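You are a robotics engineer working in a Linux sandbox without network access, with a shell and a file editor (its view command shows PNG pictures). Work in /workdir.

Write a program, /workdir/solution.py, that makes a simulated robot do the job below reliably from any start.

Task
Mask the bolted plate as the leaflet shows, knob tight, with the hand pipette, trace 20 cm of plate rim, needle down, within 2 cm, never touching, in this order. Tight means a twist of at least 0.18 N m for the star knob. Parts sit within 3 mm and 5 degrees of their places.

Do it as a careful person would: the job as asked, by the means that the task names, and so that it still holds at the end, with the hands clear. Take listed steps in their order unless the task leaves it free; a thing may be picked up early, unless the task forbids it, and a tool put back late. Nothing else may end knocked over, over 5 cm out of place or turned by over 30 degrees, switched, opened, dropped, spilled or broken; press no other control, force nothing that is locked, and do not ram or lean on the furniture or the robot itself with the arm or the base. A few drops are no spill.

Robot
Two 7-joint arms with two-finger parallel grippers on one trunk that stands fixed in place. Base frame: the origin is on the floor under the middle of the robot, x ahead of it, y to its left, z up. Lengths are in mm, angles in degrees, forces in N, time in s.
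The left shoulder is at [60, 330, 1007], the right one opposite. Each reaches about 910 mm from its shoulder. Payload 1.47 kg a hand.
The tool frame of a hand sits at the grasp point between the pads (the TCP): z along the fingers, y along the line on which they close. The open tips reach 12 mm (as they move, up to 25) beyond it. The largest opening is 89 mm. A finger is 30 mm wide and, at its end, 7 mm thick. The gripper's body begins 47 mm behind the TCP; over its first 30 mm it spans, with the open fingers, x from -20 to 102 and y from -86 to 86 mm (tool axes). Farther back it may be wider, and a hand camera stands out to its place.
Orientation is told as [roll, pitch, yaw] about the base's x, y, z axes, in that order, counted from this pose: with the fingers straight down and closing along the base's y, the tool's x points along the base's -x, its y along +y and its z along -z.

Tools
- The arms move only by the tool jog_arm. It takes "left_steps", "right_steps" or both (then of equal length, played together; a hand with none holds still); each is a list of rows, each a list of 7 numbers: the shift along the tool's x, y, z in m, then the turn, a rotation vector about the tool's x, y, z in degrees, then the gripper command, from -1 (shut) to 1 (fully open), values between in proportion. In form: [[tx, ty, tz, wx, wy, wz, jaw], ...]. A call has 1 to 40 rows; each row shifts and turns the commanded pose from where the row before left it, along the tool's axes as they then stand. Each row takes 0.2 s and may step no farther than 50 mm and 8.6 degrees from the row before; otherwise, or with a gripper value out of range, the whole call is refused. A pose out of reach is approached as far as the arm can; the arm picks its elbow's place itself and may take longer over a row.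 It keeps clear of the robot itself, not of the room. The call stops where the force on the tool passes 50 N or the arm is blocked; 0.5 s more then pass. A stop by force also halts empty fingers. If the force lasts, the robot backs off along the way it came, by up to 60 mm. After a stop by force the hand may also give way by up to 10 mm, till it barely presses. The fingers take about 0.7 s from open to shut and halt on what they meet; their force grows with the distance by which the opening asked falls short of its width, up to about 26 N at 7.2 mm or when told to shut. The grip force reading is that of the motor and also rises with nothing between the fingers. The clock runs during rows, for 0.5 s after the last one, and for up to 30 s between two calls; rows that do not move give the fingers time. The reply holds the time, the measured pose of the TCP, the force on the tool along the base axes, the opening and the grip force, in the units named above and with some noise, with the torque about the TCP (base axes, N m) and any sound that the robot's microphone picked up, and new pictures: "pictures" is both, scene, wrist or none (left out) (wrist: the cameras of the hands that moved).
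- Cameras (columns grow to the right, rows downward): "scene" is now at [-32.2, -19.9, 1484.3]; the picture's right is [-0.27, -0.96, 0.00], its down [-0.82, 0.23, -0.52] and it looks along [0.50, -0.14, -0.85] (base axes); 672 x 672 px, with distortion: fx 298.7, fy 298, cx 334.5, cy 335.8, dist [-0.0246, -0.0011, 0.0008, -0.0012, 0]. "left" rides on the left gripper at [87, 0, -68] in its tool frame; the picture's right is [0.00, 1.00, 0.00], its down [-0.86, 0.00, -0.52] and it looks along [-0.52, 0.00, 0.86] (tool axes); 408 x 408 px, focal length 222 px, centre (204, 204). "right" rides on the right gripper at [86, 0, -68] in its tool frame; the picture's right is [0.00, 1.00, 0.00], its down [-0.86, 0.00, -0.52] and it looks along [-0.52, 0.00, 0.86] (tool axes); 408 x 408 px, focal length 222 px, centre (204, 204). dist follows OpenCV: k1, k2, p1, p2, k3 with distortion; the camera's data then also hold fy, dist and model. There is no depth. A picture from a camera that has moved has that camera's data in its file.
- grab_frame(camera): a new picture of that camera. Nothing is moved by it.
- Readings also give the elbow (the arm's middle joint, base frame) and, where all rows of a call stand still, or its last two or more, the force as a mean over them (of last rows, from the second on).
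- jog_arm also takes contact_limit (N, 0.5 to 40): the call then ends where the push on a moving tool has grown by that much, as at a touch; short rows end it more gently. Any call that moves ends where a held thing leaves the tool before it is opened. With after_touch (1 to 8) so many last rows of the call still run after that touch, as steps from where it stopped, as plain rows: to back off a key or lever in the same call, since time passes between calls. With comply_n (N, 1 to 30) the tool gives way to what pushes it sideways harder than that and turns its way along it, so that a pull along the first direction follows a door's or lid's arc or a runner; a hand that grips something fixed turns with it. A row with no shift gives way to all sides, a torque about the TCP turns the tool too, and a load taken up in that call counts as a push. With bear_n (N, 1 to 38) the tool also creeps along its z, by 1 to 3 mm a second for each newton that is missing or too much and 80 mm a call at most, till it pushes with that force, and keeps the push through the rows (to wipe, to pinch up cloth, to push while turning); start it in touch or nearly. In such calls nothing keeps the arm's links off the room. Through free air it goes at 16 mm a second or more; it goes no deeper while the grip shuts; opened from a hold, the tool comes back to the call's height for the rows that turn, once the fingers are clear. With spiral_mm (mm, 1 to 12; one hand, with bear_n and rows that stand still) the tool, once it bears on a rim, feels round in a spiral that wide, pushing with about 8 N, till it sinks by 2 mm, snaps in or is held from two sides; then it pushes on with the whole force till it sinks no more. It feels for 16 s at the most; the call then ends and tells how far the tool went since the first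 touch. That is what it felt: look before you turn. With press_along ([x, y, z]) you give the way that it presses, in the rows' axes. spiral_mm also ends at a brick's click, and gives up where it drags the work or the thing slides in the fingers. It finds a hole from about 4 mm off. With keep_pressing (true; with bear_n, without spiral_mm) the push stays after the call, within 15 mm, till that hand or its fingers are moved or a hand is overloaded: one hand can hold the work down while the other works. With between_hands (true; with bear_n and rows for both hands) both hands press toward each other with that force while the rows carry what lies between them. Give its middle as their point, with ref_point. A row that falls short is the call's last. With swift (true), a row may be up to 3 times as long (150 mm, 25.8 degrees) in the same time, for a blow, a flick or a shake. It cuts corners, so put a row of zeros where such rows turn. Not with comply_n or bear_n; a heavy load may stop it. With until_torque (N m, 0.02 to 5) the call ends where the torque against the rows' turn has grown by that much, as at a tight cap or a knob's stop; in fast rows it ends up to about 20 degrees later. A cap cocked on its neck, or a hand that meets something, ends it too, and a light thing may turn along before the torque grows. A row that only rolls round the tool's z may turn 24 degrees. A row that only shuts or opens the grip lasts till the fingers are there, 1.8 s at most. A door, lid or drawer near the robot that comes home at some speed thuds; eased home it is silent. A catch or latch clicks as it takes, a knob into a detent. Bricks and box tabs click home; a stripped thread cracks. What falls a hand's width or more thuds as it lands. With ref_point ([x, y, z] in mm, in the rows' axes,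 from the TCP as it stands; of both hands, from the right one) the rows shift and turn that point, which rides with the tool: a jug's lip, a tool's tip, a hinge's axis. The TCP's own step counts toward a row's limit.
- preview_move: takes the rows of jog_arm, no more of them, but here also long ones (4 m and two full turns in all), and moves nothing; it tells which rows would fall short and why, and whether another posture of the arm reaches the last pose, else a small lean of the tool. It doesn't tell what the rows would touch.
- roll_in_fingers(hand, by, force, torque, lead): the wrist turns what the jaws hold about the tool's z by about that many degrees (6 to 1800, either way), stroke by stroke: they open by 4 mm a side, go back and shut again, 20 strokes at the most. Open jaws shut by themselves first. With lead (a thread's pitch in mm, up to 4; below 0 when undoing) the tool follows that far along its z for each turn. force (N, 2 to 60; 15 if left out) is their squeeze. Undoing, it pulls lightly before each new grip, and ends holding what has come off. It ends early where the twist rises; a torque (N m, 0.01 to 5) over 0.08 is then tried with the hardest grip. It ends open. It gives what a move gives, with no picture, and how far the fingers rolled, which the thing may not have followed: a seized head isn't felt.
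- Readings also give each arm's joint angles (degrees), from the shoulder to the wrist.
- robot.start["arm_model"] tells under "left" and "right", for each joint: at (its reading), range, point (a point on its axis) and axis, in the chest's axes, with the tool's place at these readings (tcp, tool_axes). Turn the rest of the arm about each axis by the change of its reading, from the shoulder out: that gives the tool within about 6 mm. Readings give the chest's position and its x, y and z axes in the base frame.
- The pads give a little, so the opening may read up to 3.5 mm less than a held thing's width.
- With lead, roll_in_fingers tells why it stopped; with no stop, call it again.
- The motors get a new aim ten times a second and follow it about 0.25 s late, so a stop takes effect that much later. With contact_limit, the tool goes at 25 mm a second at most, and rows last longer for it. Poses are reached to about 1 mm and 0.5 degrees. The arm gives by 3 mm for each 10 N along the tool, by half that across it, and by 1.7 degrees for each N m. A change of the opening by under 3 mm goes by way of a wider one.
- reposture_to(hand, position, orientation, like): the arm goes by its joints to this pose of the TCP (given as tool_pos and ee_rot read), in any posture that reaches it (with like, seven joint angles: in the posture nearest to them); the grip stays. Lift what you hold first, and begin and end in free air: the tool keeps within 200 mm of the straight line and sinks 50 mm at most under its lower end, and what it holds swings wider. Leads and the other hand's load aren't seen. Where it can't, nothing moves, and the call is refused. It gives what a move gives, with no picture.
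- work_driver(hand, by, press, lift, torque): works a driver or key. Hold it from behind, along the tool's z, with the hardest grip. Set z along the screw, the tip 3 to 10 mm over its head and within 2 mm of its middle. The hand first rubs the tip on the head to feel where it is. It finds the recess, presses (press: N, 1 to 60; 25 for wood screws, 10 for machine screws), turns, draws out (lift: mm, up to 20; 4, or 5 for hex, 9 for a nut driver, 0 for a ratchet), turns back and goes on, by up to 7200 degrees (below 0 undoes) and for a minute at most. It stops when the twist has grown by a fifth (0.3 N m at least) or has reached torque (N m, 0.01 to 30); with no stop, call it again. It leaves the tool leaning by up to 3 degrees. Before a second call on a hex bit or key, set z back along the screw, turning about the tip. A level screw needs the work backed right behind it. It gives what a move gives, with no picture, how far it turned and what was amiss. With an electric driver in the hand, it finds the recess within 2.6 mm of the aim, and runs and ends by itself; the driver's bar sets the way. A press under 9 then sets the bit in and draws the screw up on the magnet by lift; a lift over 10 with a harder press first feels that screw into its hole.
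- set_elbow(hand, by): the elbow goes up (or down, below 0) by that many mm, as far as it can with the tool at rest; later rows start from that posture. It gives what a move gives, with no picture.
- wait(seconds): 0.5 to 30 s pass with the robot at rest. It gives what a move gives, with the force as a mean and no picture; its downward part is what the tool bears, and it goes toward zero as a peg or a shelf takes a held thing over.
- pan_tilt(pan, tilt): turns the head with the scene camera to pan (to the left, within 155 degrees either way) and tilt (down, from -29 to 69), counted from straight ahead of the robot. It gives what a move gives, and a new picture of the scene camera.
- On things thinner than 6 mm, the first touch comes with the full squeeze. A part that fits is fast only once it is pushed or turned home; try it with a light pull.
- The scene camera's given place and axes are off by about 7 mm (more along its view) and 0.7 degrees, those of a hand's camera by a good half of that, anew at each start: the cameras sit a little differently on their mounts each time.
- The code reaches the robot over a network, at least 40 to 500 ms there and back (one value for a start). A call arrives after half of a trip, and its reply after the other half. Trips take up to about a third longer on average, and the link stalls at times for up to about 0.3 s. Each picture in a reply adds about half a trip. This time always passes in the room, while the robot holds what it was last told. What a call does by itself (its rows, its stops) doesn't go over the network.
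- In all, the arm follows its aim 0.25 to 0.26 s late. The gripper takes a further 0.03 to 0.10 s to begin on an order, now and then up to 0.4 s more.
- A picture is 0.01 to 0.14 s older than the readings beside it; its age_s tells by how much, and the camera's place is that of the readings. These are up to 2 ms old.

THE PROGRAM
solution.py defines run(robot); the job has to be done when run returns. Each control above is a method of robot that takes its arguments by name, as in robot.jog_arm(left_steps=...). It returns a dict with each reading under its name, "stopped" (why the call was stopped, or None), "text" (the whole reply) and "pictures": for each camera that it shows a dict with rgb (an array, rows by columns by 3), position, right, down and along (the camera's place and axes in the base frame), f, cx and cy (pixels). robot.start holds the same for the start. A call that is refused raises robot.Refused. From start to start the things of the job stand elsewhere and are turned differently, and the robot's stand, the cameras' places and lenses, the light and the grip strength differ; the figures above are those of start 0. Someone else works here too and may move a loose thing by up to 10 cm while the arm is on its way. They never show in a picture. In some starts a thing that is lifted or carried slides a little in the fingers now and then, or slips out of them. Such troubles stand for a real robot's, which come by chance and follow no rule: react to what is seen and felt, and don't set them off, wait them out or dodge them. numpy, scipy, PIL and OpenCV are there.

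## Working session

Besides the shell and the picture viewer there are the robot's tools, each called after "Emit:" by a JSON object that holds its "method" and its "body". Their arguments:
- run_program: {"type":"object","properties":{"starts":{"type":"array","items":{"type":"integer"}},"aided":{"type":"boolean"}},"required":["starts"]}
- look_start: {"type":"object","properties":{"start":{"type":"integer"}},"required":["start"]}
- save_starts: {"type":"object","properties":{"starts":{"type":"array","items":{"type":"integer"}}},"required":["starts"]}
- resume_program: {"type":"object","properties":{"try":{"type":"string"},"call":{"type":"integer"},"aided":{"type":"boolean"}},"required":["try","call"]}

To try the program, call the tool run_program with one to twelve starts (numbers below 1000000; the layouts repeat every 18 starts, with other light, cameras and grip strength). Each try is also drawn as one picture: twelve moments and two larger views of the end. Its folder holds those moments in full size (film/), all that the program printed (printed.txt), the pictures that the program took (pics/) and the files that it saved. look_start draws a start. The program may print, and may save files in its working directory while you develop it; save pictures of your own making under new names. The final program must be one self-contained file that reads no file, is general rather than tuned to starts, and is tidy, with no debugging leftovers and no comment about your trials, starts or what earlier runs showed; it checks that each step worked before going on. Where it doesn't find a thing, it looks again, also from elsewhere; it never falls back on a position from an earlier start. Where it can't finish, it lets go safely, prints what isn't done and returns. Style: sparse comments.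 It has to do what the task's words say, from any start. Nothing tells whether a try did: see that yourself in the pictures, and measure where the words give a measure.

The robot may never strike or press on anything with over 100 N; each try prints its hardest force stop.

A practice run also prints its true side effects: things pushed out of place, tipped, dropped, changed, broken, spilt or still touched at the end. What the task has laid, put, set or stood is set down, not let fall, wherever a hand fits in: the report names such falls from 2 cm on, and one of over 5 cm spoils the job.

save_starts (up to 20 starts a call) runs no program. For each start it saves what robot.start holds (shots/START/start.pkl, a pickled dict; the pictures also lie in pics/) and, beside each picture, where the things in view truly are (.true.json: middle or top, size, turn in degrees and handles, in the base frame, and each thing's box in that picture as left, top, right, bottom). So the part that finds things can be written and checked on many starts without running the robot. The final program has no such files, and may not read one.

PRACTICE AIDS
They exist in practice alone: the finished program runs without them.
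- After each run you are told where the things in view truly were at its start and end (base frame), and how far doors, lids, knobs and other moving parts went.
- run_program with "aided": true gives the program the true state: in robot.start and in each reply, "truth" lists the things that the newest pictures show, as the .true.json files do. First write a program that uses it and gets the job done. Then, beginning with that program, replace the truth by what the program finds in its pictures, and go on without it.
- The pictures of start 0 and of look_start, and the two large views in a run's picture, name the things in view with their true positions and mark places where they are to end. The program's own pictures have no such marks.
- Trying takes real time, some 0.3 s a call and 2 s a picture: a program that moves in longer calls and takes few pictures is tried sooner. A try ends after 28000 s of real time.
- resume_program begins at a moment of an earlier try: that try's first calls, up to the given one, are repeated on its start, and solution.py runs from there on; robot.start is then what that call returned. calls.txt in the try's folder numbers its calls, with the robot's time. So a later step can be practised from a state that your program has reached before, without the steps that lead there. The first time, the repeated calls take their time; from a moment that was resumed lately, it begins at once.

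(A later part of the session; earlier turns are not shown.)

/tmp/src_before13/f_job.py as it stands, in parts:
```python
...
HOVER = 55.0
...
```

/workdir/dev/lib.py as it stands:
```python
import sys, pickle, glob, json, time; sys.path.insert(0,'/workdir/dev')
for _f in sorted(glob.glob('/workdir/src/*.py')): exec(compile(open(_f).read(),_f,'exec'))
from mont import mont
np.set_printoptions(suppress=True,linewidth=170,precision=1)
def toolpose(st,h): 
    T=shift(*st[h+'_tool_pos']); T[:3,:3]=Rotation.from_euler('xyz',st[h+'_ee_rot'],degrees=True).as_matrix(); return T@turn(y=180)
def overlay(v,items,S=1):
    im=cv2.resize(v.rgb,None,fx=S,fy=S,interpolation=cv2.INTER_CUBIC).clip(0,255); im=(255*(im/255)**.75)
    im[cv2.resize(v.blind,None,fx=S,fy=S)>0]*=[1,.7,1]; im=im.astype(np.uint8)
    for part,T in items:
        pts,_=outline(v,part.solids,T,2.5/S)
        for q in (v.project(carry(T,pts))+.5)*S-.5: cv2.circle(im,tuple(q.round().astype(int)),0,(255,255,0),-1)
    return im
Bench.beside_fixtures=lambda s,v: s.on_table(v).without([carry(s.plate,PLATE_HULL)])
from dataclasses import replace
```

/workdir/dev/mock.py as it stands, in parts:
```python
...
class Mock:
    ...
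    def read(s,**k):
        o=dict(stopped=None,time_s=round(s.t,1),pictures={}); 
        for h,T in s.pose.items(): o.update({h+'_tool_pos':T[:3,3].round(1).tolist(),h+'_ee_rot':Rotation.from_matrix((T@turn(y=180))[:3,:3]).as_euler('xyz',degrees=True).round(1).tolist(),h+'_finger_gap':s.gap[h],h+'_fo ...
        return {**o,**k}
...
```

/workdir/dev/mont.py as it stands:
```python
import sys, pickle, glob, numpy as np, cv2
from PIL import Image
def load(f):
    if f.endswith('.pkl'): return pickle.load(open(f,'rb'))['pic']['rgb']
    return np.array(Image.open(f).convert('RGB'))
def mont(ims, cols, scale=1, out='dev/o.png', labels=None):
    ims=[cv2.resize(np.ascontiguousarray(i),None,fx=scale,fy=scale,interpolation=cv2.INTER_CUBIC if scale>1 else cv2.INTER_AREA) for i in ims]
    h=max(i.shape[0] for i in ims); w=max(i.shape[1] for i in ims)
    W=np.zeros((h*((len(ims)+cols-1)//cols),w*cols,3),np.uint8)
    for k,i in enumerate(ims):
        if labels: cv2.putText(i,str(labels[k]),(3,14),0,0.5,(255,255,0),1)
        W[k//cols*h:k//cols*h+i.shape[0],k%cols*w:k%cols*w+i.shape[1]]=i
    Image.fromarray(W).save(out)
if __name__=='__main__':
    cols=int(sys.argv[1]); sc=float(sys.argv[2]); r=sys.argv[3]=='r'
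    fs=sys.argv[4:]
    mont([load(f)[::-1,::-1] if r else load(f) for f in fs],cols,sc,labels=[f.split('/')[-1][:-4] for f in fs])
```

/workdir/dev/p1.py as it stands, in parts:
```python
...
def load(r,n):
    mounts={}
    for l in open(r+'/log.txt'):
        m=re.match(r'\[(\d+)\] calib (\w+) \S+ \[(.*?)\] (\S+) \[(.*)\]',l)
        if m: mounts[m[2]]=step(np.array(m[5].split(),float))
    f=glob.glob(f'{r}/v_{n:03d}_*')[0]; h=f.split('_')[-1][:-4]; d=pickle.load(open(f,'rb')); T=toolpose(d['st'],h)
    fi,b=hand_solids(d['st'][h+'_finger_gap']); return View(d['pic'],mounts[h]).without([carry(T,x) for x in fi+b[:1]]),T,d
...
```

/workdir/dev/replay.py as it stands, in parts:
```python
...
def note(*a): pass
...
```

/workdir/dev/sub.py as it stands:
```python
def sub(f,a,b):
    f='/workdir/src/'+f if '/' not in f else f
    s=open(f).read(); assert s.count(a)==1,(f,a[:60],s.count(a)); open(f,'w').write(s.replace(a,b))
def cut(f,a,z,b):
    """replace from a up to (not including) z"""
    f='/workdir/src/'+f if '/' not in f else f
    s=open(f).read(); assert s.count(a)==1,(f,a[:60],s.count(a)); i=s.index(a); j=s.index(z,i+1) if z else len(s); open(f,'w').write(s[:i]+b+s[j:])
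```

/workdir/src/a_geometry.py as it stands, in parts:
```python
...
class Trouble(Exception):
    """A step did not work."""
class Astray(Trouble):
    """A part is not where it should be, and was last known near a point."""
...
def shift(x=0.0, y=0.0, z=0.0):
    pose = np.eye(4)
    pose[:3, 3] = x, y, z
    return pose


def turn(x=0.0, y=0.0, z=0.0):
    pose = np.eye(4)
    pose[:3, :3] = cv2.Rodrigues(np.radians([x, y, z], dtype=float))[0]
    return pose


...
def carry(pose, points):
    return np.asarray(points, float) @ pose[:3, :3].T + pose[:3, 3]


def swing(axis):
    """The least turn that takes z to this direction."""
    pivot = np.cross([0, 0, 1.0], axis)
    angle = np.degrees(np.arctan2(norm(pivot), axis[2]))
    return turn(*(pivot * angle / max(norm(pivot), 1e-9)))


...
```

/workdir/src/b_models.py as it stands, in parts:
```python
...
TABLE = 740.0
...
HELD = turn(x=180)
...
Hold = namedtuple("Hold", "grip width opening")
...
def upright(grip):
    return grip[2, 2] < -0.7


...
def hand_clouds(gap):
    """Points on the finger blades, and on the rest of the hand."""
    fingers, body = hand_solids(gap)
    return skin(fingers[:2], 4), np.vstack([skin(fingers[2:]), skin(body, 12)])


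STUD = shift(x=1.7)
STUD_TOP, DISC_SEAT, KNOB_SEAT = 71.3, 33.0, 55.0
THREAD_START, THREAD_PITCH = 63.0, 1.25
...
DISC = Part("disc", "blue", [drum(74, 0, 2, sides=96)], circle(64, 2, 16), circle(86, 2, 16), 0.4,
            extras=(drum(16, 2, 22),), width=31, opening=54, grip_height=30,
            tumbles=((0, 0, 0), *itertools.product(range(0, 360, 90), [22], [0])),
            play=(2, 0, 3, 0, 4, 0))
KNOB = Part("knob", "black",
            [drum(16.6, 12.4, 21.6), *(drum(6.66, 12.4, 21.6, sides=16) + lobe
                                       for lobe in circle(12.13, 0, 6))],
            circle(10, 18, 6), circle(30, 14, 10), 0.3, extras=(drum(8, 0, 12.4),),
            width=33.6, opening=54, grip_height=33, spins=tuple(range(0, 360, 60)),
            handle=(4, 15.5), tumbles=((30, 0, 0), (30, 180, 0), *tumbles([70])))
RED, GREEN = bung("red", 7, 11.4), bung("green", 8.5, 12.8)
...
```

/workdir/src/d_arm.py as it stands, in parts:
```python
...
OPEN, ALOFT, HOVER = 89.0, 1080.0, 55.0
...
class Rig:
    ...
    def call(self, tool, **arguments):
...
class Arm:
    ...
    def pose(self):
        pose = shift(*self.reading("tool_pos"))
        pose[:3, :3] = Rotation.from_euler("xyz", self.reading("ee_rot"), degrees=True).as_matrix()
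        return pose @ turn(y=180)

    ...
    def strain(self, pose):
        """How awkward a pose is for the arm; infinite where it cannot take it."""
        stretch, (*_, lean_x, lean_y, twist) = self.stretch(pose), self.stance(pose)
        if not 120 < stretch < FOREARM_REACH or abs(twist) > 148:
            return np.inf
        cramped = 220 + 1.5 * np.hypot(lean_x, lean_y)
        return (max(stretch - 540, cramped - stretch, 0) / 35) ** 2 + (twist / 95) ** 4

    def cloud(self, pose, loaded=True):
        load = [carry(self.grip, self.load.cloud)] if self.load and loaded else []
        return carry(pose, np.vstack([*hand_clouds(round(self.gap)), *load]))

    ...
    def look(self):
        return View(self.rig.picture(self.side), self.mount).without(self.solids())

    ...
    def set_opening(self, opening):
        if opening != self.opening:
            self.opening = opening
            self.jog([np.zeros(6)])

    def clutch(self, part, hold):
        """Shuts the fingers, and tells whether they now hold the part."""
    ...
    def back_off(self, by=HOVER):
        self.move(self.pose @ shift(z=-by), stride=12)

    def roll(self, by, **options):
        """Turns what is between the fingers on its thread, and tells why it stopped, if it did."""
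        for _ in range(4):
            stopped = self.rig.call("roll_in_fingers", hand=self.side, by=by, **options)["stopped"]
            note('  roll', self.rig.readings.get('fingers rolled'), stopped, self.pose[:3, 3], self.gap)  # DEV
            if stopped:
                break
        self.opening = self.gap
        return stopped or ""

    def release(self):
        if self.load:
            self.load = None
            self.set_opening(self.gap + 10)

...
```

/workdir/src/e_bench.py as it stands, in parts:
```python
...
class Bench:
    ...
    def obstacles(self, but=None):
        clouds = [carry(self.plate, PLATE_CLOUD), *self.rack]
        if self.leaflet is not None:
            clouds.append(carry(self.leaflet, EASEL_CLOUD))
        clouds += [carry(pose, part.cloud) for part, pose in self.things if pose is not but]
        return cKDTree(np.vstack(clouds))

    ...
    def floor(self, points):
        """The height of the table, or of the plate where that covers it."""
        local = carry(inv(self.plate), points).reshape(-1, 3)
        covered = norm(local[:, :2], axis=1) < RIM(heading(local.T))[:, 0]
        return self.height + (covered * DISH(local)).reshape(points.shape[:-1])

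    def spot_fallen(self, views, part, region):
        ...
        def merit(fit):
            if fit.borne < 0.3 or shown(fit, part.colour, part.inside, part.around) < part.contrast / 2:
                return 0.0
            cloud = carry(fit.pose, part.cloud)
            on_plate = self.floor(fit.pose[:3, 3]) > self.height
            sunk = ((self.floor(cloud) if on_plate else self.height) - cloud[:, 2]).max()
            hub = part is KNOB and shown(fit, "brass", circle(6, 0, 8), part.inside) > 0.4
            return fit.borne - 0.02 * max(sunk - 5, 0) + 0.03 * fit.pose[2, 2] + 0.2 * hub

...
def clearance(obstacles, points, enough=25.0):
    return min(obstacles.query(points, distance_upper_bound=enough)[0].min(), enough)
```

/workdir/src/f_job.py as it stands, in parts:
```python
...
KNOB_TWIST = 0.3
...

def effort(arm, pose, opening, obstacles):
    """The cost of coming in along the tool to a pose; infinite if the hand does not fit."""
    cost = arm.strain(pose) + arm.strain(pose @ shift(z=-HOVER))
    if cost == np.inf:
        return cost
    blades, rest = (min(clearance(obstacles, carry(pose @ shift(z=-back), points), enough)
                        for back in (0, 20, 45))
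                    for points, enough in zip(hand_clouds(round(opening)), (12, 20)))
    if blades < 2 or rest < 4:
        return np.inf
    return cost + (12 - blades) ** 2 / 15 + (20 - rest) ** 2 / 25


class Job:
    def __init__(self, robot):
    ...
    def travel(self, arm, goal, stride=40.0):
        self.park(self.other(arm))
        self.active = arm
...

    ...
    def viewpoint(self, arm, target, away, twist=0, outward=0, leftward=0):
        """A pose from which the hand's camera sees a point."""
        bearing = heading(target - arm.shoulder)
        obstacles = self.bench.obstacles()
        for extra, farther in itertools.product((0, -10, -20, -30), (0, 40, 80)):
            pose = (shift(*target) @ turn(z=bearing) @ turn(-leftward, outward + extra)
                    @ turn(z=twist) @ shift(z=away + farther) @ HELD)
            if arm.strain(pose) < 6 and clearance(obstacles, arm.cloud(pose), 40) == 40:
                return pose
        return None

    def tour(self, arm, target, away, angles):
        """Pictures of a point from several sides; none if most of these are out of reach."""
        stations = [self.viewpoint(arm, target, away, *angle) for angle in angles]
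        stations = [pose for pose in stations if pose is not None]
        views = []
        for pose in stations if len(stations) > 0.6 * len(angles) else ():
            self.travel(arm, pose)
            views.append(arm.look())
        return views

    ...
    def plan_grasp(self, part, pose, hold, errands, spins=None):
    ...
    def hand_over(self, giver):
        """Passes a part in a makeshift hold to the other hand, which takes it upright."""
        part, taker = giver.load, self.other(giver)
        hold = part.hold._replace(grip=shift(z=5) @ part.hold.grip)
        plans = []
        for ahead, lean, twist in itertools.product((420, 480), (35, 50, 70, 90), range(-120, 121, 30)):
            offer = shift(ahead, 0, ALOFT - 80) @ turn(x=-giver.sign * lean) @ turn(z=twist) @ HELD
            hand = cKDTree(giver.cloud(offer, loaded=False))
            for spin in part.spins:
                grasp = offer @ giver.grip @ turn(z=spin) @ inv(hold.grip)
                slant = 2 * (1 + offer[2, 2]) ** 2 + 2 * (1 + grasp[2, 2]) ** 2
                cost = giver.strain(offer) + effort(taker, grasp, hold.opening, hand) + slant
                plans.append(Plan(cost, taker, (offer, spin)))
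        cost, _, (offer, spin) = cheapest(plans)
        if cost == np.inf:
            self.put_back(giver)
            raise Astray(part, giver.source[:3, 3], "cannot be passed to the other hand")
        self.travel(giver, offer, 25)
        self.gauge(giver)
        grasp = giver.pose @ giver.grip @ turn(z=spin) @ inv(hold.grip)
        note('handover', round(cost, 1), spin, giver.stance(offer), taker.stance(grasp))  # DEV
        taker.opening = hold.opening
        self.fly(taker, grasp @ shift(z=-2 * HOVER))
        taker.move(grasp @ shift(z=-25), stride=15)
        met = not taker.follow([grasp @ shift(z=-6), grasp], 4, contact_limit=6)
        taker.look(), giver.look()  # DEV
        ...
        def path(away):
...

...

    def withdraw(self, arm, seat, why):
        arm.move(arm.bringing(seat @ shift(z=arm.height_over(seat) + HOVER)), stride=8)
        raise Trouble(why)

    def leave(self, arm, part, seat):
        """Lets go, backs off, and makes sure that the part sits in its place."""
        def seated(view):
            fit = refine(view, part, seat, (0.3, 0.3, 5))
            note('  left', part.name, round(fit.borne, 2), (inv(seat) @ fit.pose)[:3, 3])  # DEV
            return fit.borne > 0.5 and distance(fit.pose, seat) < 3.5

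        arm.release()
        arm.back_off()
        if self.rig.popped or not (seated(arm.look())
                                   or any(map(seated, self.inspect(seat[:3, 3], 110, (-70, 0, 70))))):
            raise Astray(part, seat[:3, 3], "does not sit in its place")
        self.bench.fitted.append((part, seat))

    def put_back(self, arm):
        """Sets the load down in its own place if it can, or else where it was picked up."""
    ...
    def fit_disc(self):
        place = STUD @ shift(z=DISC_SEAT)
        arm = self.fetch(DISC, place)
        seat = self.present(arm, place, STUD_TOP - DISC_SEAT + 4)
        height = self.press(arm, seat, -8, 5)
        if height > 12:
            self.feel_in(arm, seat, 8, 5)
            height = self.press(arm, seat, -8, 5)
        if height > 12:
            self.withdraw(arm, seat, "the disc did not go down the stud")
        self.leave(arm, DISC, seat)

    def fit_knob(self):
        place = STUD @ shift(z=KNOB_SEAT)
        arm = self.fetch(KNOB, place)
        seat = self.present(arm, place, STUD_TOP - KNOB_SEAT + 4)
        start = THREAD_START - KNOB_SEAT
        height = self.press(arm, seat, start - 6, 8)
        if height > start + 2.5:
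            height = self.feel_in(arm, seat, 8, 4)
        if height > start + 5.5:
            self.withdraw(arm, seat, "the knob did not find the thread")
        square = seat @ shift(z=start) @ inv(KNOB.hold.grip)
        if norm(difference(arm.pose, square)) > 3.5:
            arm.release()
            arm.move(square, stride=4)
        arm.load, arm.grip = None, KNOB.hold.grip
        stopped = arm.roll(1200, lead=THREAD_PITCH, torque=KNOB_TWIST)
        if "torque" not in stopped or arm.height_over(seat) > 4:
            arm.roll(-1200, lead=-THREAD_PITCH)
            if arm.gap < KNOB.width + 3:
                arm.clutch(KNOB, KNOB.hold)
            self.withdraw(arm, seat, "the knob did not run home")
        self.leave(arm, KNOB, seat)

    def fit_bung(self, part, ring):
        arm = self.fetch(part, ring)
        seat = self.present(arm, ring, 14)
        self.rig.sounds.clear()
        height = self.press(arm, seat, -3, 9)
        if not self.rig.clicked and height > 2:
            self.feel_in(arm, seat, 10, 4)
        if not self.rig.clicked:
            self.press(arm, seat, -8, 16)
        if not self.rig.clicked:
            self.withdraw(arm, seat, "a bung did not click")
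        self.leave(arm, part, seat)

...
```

View /workdir/dev/o.png

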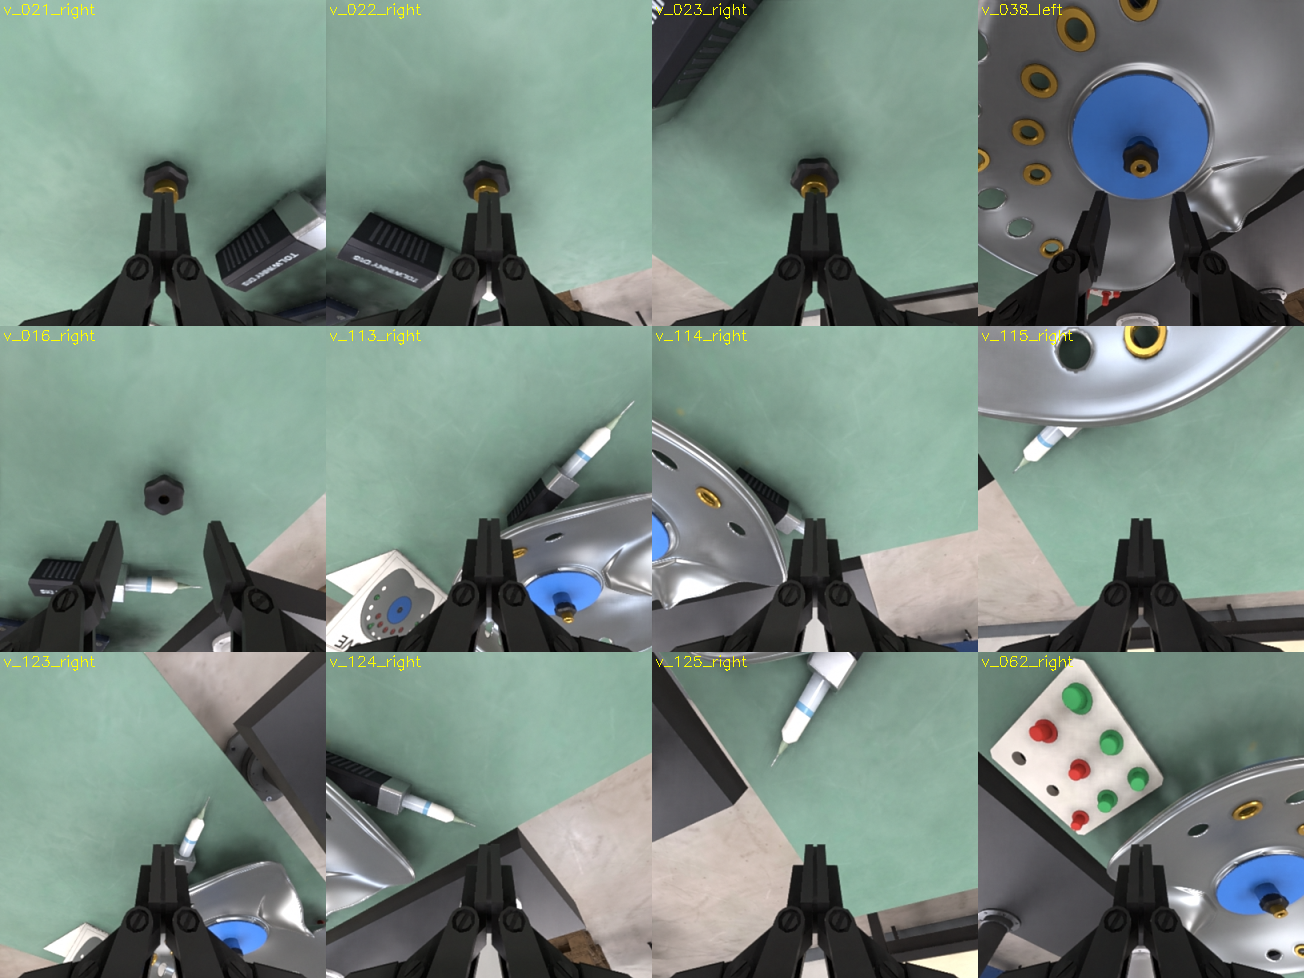

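```bash
cd /workdir && python3 - <<'E'
import sys; sys.path.insert(0,'dev')
from sub import *
sub('f_job.py','''        obstacles = self.bench.obstacles()
        for extra, farther in''','''        obstacles, hand = self.bench.obstacles(), np.vstack(hand_clouds(OPEN))
        for extra, farther in''')
sub('f_job.py','clearance(obstacles, arm.cloud(pose), 40) == 40:\n                return pose','clearance(obstacles, carry(pose, hand), 40) == 40:\n                return pose')
sub('f_job.py','''            self.travel(arm, pose)
            views.append(arm.look())''','''            self.travel(arm, pose)
            arm.set_opening(OPEN)
            views.append(arm.look())''')
cut('f_job.py','    def withdraw(self','    def leave(','')
sub('f_job.py','self.withdraw(arm, seat, "the disc did not go down the stud")','arm.give_up("the disc did not go down the stud")')
sub('f_job.py','self.withdraw(arm, seat, "the knob did not find the thread")','arm.give_up("the knob did not find the thread")')
sub('f_job.py','self.withdraw(arm, seat, "a bung did not click")','arm.give_up("a bung did not click")')
cut('f_job.py','        stopped = arm.roll(1200','        self.leave(arm, KNOB','''        rolled, stopped = arm.roll(1200, lead=THREAD_PITCH, torque=KNOB_TWIST)
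        if "torque" not in stopped or rolled * THREAD_PITCH / 360 < start - 3:
            arm.roll(-1200, lead=-THREAD_PITCH)
            if arm.gap < KNOB.width + 3:
                arm.clutch(KNOB, KNOB.hold)
            arm.give_up("the knob did not run home")
''')
cut('d_arm.py','    def roll(self','    def release(','''    def give_up(self, why):
        self.back_off()
        raise Trouble(why)

    def roll(self, by, **options):
        """Turns what is between the fingers on its thread; tells how far, and why it stopped."""
        rolled = 0.0
        for _ in range(4):
            reply = self.rig.call("roll_in_fingers", hand=self.side, by=by, **options)
            rolled += reply["fingers rolled"]
            note('  roll', rolled, reply["stopped"], self.pose[:3, 3], self.gap)  # DEV
            if reply["stopped"]:
                break
        self.opening = self.gap
        return rolled, reply["stopped"] or ""

''')
sub('e_bench.py','''            return fit.borne - 0.02 * max(sunk - 5, 0) + 0.03''','''            return fit.borne - 0.05 * max(sunk - 3 - 3 * on_plate, 0) + 0.03''')
E
cat dev/mock.py | head -60; cat dev/replay.py
```

```text
import sys, os; os.chdir('/workdir'); 
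exec(open('/workdir/dev/lib.py').read()); exec(open('/workdir/dev/wrap.py').read())
class Mock:
    class Refused(Exception): pass
    def __init__(s,start,seed=0):
        s.rng=np.random.default_rng(seed); d=pickle.load(open(f'shots/{start%18}/start.pkl','rb')); s.d=d
        tr=json.load(open(f'shots/{start%18}/pics/000_scene.true.json'))['things']; s.things=[]; s.leaf=shift(*{3:(825,79)}.get(start%18,(660,-116)),740)
        for t in tr:
            P=shift(*t['centre'][:2],740)@turn(z=t['yaw']+90); n=t['name']
            if 'disc' in n: s.things.append([DISC,P])
            if 'knob' in n: s.things.append([KNOB,P])
            if 'bung' in n: s.things.append([RED if t['size'][0]<24.5 else GREEN,P@shift(z=16)])
            if 'pipette' in n: s.things.append([PIPETTE,P@shift(48.5,0,17)])
            if 'plate' in n: s.plate=P
            if 'rack' in n: s.rack=P
            if 'leaflet' in n: s.leaf=P@shift(x=-96)
        s.pose={h:toolpose(d,h) for h in ('left','right')}; s.gap=dict(left=89.,right=89.); s.held={}; s.t=0; s.rolled=0
        s.err={h:step(s.rng.normal(size=6)*[2,2,2,.2,.2,.2]) for h in ('left','right','scene')}
        s.start={**d,**s.read()}; s.low=99; s.hook=lambda m,h:None; s.cloud=cKDTree(np.vstack([carry(s.plate,PLATE_CLOUD)]+([carry(s.leaf,EASEL_CLOUD)] if s.leaf is not None else [])))
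    def read(s,**k):
        o=dict(stopped=None,time_s=round(s.t,1),pictures={}); 
        for h,T in s.pose.items(): o.update({h+'_tool_pos':T[:3,3].round(1).tolist(),h+'_ee_rot':Rotation.from_matrix((T@turn(y=180))[:3,:3]).as_euler('xyz',degrees=True).round(1).tolist(),h+'_finger_gap':s.gap[h],h+'_force':[0,0,0],h+'_torque':[0,0,0],h+'_joint angles':[0]*7})
        return {**o,**k}
    def floor(s,part,P):
        L=inv(s.plate)@P
        if part is DISC and norm(L[:2,3])<8: return L[2,3]-DISC_SEAT,None
        if part is KNOB and norm(L[:2,3])<8: return L[2,3]-THREAD_START,None
        if part in (RED,GREEN):
            for r in RINGS:
                q=(inv(r)@L)[:3,3]
                if norm(q[:2])<8 and abs(q[2])<20: return (q[2],'snap') if norm(q[:2])<2 else (q[2]-10,None)
        return carry(P,part.cloud)[:,2].min()-740,None
    def jog_arm(s,left_steps=None,right_steps=None,contact_limit=None,**k):
        h='left' if left_steps else 'right'; rows=left_steps or right_steps; assert len(rows)<=40
        s.t+=1
        for r in rows:
            assert norm(r[:3])<=.05 and norm(r[3:6])<=8.6 and abs(r[6])<=1,r
            s.t+=.2; s.pose[h]=T=s.pose[h]@step(np.r_[np.multiply(r[:3],1000),r[3:6]]); g=(r[6]+1)*44.5
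            if h in s.held:
                th,G=s.held[h]; th[1]=T@G
                if g>th[0].width: del s.held[h]; s.gap[h]=g
                elif contact_limit:
                    z,snd=s.floor(*th)
                    if z<0 and r[2]>0: s.pose[h]=T@shift(z=z); th[1]=s.pose[h]@G; return s.read(stopped='the force on the tool changed',heard=snd)
            else:
                s.gap[h]=g
                for th in s.things:
                    G=inv(T)@th[1]
                    if g<th[0].width and abs(G[0,3])<14 and abs(G[1,3])<9 and 0<G[2,3]<45: G[1,3]=0; s.held[h]=(th,G); s.gap[h]=th[0].width
            c=clearance(s.cloud,carry(T,hand_clouds(round(s.gap[h]))[1])); s.low=min(s.low,c)
            if s.hook(s,h): return s.read(stopped='a held thing left the tool')
        return s.read()
    def roll_in_fingers(s,hand,by,**k):
        if hand in s.held: s.knob=s.held.pop(hand)[0]
        d=min(by,2250-s.rolled); s.rolled+=d; s.pose[hand]=s.pose[hand]@shift(z=d/360*1.25); s.knob[1]=shift(z=-d/360*1.25)@s.knob[1]; s.gap[hand]=50
        return s.read(stopped='the twist at the wrist rose to the torque asked for' if d<by else None,**{'fingers rolled':d})
    def reposture_to(s,hand,position,orientation,like):
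        s.pose[hand]=toolpose({hand+'_tool_pos':position,hand+'_ee_rot':orientation},hand)
        if hand in s.held: s.held[hand][0][1]=s.pose[hand]@s.held[hand][1]
        return s.read()
"""replay.py RUN STOP_PIC : runs the run's own solution.py on its recorded replies; leaves JOB for a look"""
import sys, re, pickle, glob, os, ast
run_dir=os.path.abspath(sys.argv[1]); stop=int(sys.argv[2])
src=open(run_dir+'/solution.py').read().split('# ---- development wrapper')[0]
exec(compile(src,'sol','exec'))
np.set_printoptions(suppress=True,linewidth=170,precision=1)
def note(*a): pass
check=held=note
class Stop(Exception): pass
class Replay:
    class Refused(Exception): pass
    def __init__(s):
        s.lines=[l.rstrip() for l in open(run_dir+'/log.txt') if re.match(r'PIC|[a-z_]+ [lr] \d',l)]
        s.start=dict(pickle.load(open(glob.glob(run_dir+'/v_000_*')[0],'rb'))['st'])
        n=int(run_dir.split('start')[-1]); d=pickle.load(open(f'/workdir/shots/{n%18}/start.pkl','rb')); s.start.update({k:v for k,v in d.items() if k.startswith(('left_','right_'))})
    def __getattr__(s,name):
        def f(**k):
            l=s.lines.pop(0)
            if name=='grab_frame':
                while not l.startswith('PIC'): print('skip',l[:60]); l=s.lines.pop(0)
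                _,n,c=l.split(); s.n=int(n)
                if s.n>=stop: raise Stop
                d=pickle.load(open(f'{run_dir}/v_{s.n:03d}_{c}.pkl','rb')); return {**d['st'],'pictures':{c:d['pic']},'heard':None}
            if l.startswith('PIC'): raise Exception('diverged at '+l)
            m=re.match(r"\w+ ([lr]) \d+ .*?t (\S+) (\[.*?\]) (\[.*?\]) F (\[.*?\]) gap (\S+) q (\[.*?\]) ?(.*)",l); h={'l':'left','r':'right'}[m[1]]
            rest=m[8]; heard=' '.join(re.findall('snap|click|pop|crack|thud',rest)); st=re.search(r'(stopped|the ).*',rest)
            return {'time_s':float(m[2]),h+'_tool_pos':eval(m[3]),h+'_ee_rot':eval(m[4]),h+'_force':eval(m[5]),h+'_finger_gap':float(m[6]),h+'_joint angles':eval(m[7]),'heard':heard,'stopped':st and st[0]}
        return f
PROXY=Replay()
_J=Job
class Job(_J):
    def __init__(s,r): global JOB; JOB=s; _J.__init__(s,r)
try: run(PROXY)
except Stop: pass
if len(sys.argv)>3: exec(sys.argv[3])
```

```bash
cd /workdir && cat > dev/m1.py <<'E'
import os; os.environ['OMP_NUM_THREADS']=os.environ['OPENBLAS_NUM_THREADS']='1'
exec(open('/workdir/dev/lib.py').read())
def note(*a): pass
class R: start=pickle.load(open('/workdir/shots/14/start.pkl','rb'))
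job=Job(R()); B=job.bench; B.plate=shift(413.8,-149.4,739.4)
for a in job.arms: a.plate=B.plate
B.fitted=[(DISC,B.plate@STUD@shift(z=DISC_SEAT)),(KNOB,B.plate@STUD@shift(z=KNOB_SEAT))]
cases=[(RED,[441,-67.7,780.4],[-73,-62.7,27.4]),(GREEN,[382.3-49.5,-288.7+150,784.8],[-.8,-95.8,-28.7]),(GREEN,[446.7,-72.1,782.7],[87.4,48.2,-5.6]),(GREEN,[363,-124.4,790.2],[-14.4,95.8,-25])]
for part,p,ax in cases:
    pose=shift(*p)@swing(np.array(ax)/norm(ax))
    print(part.name,p,'over floor',(carry(pose,part.cloud)[:,2]-B.floor(carry(pose,part.cloud))).min().round(1))
    height,width=part.handle
    for x,z,op in [(11,19,14),(11,19,8),(11,22,14),(11,22,8),(12.5,22,8),(0,22,8)]:
        t=time.time()
        c=[job.plan_grasp(part,pose,Hold(shift(x*np.sign(pitch),0,z)@turn(y=pitch)@shift(z=-height),width,width+op),{a:0 for a in job.arms}).cost for pitch in (-40,40,-60,60,-76,76,-90,90,-105,105)]
        print('  ',x,z,op,np.array(c),round(time.time()-t,1))
E
python3 dev/m1.py
```

```text
red bung [441, -67.7, 780.4] over floor 0.1
   11 19 14 [inf inf inf inf inf inf inf inf inf inf] 2.3
   11 19 8 [inf inf inf inf inf inf inf inf inf inf] 1.7
   11 22 14 [inf inf inf inf inf inf inf inf inf inf] 1.4
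   11 22 8 [inf inf inf inf inf inf inf inf inf inf] 1.4
   12.5 22 8 [inf inf inf inf inf inf inf inf 6.6 inf] 1.3
   0 22 8 [ inf  inf  inf  inf  inf  inf  inf  inf  6.  10.8] 1.2
green bung [332.8, -138.7, 784.8] over floor 1.7
   11 19 14 [ inf  inf  inf  inf 10.  13.7  inf  inf  inf  inf] 2.7
   11 19 8 [inf inf inf inf inf inf inf inf inf inf] 2.9
   11 22 14 [ inf  inf  inf  inf  7.   9.9 12.2 17.3 16.8 22.8] 3.3
   11 22 8 [ inf  inf  7.6 10.5  6.6  9.3 10.8 16.3 16.2 21.9] 2.5
   12.5 22 8 [ inf  inf  inf  inf  6.1  8.8  9.9 15.4 16.1 21.2] 3.3
   0 22 8 [ inf  inf  9.2 11.9  9.  11.7  inf  inf  inf  inf] 2.4
green bung [446.7, -72.1, 782.7] over floor 0.8
   11 19 14 [ inf  inf  inf  inf  inf  inf  9.8  4.3 12.5  inf] 2.6
   11 19 8 [ inf  inf  inf  inf  inf  inf 11.4  5.5 13.1  inf] 4.0
   11 22 14 [ inf  inf  inf  inf 10.9  5.1  7.7  2.   9.7  inf] 3.4
   11 22 8 [ inf  inf  inf  inf 11.6  5.6  8.5  2.6 10.4  inf] 4.2
   12.5 22 8 [ inf  inf  inf  inf 11.6  5.8  8.3  2.5 10.5  inf] 2.7
   0 22 8 [ inf  inf  inf  inf  9.5  3.6  8.7  2.7 13.7  inf] 3.9
green bung [363, -124.4, 790.2] over floor 7.9
   11 19 14 [inf inf inf inf 8.4 5.4 7.5 4.2 9.2 5.8] 2.9
   11 19 8 [ inf  inf 13.4 10.6  7.4  2.9  6.2  2.9  8.6  5.4] 4.2
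   11 22 14 [inf inf inf inf 7.9 5.3 7.6 4.1 8.3 5.7] 3.8
   11 22 8 [ inf  inf 12.2  8.9  7.2  2.8  6.   2.9  7.6  4.8] 4.4
   12.5 22 8 [inf inf inf 9.5 8.3 3.7 6.9 3.5 7.9 5.1] 3.4
   0 22 8 [23.3 20.7  6.5  4.2  3.6  1.   4.4  1.8  8.2  6.7] 4.2
```

```bash
cd /workdir && sed -i 's/for x,z,op in \[.*\]:/for x,z,op in [(11,21,10),(6,21,10),(11.5,21.5,9),(0,21,10)]:/; s/(-40,40,-60,60,-76,76,-90,90,-105,105)/(-120,-105,-90,-76,-60,-40,40,60,76,90,105,120)/' dev/m1.py && python3 dev/m1.py; grep -n "makeshifts" -A8 src/b_models.py | head -12
```

```text
red bung [441, -67.7, 780.4] over floor 0.1
   11 21 10 [ 5.3  inf  inf  inf  inf  inf  inf  inf  inf  inf  inf 10.1] 3.1
   6 21 10 [ 5.9  inf  inf  inf  inf  inf  inf  inf  inf  inf  inf 10.5] 2.2
   11.5 21.5 9 [4.9 inf inf inf inf inf inf inf inf inf inf 9.7] 2.0
   0 21 10 [ 6.6  inf  inf  inf  inf  inf  inf  inf  inf  inf  inf 11.4] 2.4
green bung [332.8, -138.7, 784.8] over floor 1.7
   11 21 10 [23.2 17.5 10.9  7.7  inf  inf  inf  inf 10.3 18.  23.2  inf] 5.1
   6 21 10 [ inf  inf 13.9  8.9  inf  inf  inf  inf 11.7 20.2  inf  inf] 3.3
   11.5 21.5 9 [22.5 16.9  9.8  6.9  inf  inf  inf  inf  9.6 16.8 22.1  inf] 3.8
   0 21 10 [ inf  inf  inf  9.7  inf  inf  inf  inf 13.6  inf  inf  inf] 6.5
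green bung [446.7, -72.1, 782.7] over floor 0.8
   11 21 10 [16.  11.   9.3 12.4  inf  inf  inf  inf  6.6  3.4  inf  inf] 3.9
   6 21 10 [16.2 11.7  9.3 11.6  inf  inf  inf  inf  5.7  3.3  inf  inf] 3.0
   11.5 21.5 9 [15.5 10.8  8.9 11.8  inf  inf  inf  inf  6.2  3.1  inf  inf] 5.0
   0 21 10 [ inf  inf  9.6 10.2  inf  inf  inf  inf  4.2  3.5  inf  inf] 3.4
green bung [363, -124.4, 790.2] over floor 7.9
   11 21 10 [12.8  8.   6.6  7.9  inf  inf  inf  inf  5.4  4.   5.2  inf] 2.7
   6 21 10 [13.9  8.   4.7  4.6 10.9  inf  inf  8.5  2.   2.1  5.5  inf] 3.2
   11.5 21.5 9 [12.7  7.9  6.7  7.6  inf  inf  inf  inf  5.1  4.1  5.1  inf] 2.8
   0 21 10 [15.9  8.8  4.6  3.9  7.4  inf  inf  5.1  1.3  2.   7.5  inf] 3.5
47:    def makeshifts(self):
48-        """Holds by the edge of the pads, for when it lies on its side or upside down."""
49-        if not self.handle:
50-            return []
51-        height, width = self.handle
52-        return [Hold(shift(11 * np.sign(pitch), 0, 19) @ turn(y=pitch) @ shift(z=-height),
53-                     width, width + 14) for pitch in (0, -40, 40, -60, 60, -76, 76, -90, 90)]
54-
55-
```

```bash
cd /workdir && cat > dev/m2.py <<'E'
exec(open('/workdir/dev/m1.py').read().split('cases=')[0])
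giver,taker=job.arms[1],job.arms[0]
for part in (RED,GREEN,KNOB):
    height,width=part.handle; job.rig.readings['right_finger_gap']=width; out=[]
    for pitch in (0,40,-40,76,-76,90,-90,105,-105,120,-120):
        giver.grip=shift(11*np.sign(pitch),0,21)@turn(y=pitch)@shift(z=-height)
        hold = part.hold._replace(grip=shift(z=5) @ part.hold.grip); plans=[]
        for ahead, lean, twist in itertools.product((420, 480), (0, 20, 35, 50, 70, 90), range(-120, 121, 30)):
            offer = shift(ahead, 0, ALOFT - 80) @ turn(x=-giver.sign * lean) @ turn(z=twist) @ HELD
            hand = cKDTree(giver.cloud(offer, loaded=False))
            for spin in part.spins[::2]:
                grasp = offer @ giver.grip @ turn(z=spin) @ inv(hold.grip)
                slant = 2 * (1 + offer[2, 2]) ** 2 + 2 * (1 + grasp[2, 2]) ** 2
                plans.append((round(giver.strain(offer) + effort(taker, grasp, hold.opening, hand) + slant,1),lean,twist,spin))
        out.append((pitch,*map(float,min(plans))))
    print(part.name,out,flush=True)
E
timeout 560 python3 dev/m2.py
```

```text
red bung [(0, 6.8, 90.0, 90.0, 90.0), (40, 1.8, 70.0, 90.0, 90.0), (-40, 3.8, 90.0, -60.0, 270.0), (76, 1.3, 50.0, 90.0, 90.0), (-76, 2.8, 70.0, -60.0, 270.0), (90, 3.6, 50.0, 90.0, 60.0), (-90, 5.2, 0.0, 30.0, 90.0), (105, 18.2, 0.0, 60.0, 180.0), (-105, inf, 0.0, -120.0, 0.0), (120, inf, 0.0, -120.0, 0.0), (-120, inf, 0.0, -120.0, 0.0)]
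green bung [(0, 6.6, 90.0, 90.0, 90.0), (40, 1.8, 70.0, 90.0, 90.0), (-40, 3.8, 90.0, -60.0, 270.0), (76, 1.2, 50.0, 90.0, 90.0), (-76, 2.7, 70.0, -60.0, 270.0), (90, 3.4, 50.0, 90.0, 60.0), (-90, 5.0, 0.0, 30.0, 120.0), (105, inf, 0.0, -120.0, 0.0), (-105, inf, 0.0, -120.0, 0.0), (120, inf, 0.0, -120.0, 0.0), (-120, inf, 0.0, -120.0, 0.0)]
knob [(0, 4.2, 90.0, 0.0, 0.0), (40, 2.1, 70.0, 60.0, 0.0), (-40, 3.8, 90.0, -60.0, 240.0), (76, 0.9, 50.0, 90.0, 0.0), (-76, 2.2, 70.0, -60.0, 240.0), (90, 1.5, 35.0, 60.0, 120.0), (-90, 2.9, 0.0, 30.0, 120.0), (105, inf, 0.0, -120.0, 0.0), (-105, 3.5, 0.0, 30.0, 0.0), (120, inf, 0.0, -120.0, 0.0), (-120, 3.4, 0.0, 30.0, 0.0)]
```

```bash
cd /workdir && python3 - <<'E'
import sys; sys.path.insert(0,'dev')
from sub import *
sub('b_models.py','''        return [Hold(shift(11 * np.sign(pitch), 0, 19) @ turn(y=pitch) @ shift(z=-height),
                     width, width + 14) for''','''        return [Hold(shift(11 * np.sign(pitch), 0, 20.5) @ turn(y=pitch) @ shift(z=-height),
                     width, width + 12) for''')
cut('f_job.py','def effort(','class Job','''def effort(arm, pose, opening, obstacles):
    """The cost of coming in along the tool to a pose; infinite if the hand does not fit."""
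    clouds = hand_clouds(round(opening))
    cost = arm.strain(pose) + arm.strain(pose @ shift(z=-HOVER))
    if cost == np.inf or carry(pose, clouds[1])[:, 2].min() < TABLE + 6:
        return np.inf
    blades, rest = (min(clearance(obstacles, carry(pose @ shift(z=-back), points), enough)
                        for back in (0, 20, 45)) for points, enough in zip(clouds, (12, 20)))
    if blades < 2 or rest < 4:
        return np.inf
    return cost + (12 - blades) ** 2 / 15 + (20 - rest) ** 2 / 25


''')
sub('f_job.py','''            self.put_back(giver)
            raise Astray(part, giver.source[:3, 3], "cannot be passed to the other hand")
''','''            return giver
''')
sub('f_job.py','''"""Passes a part in a makeshift hold to the other hand, which takes it upright."""''','''"""Passes a part in a makeshift hold to the other hand, and returns the hand that has it."""''')
E
bash dev/build.sh; timeout 500 python3 dev/mock.py 8 2>&1 | tail -5
```

```text
cpu 136 sim 439.8 pics 69
8 lowest clearance 17.7
```

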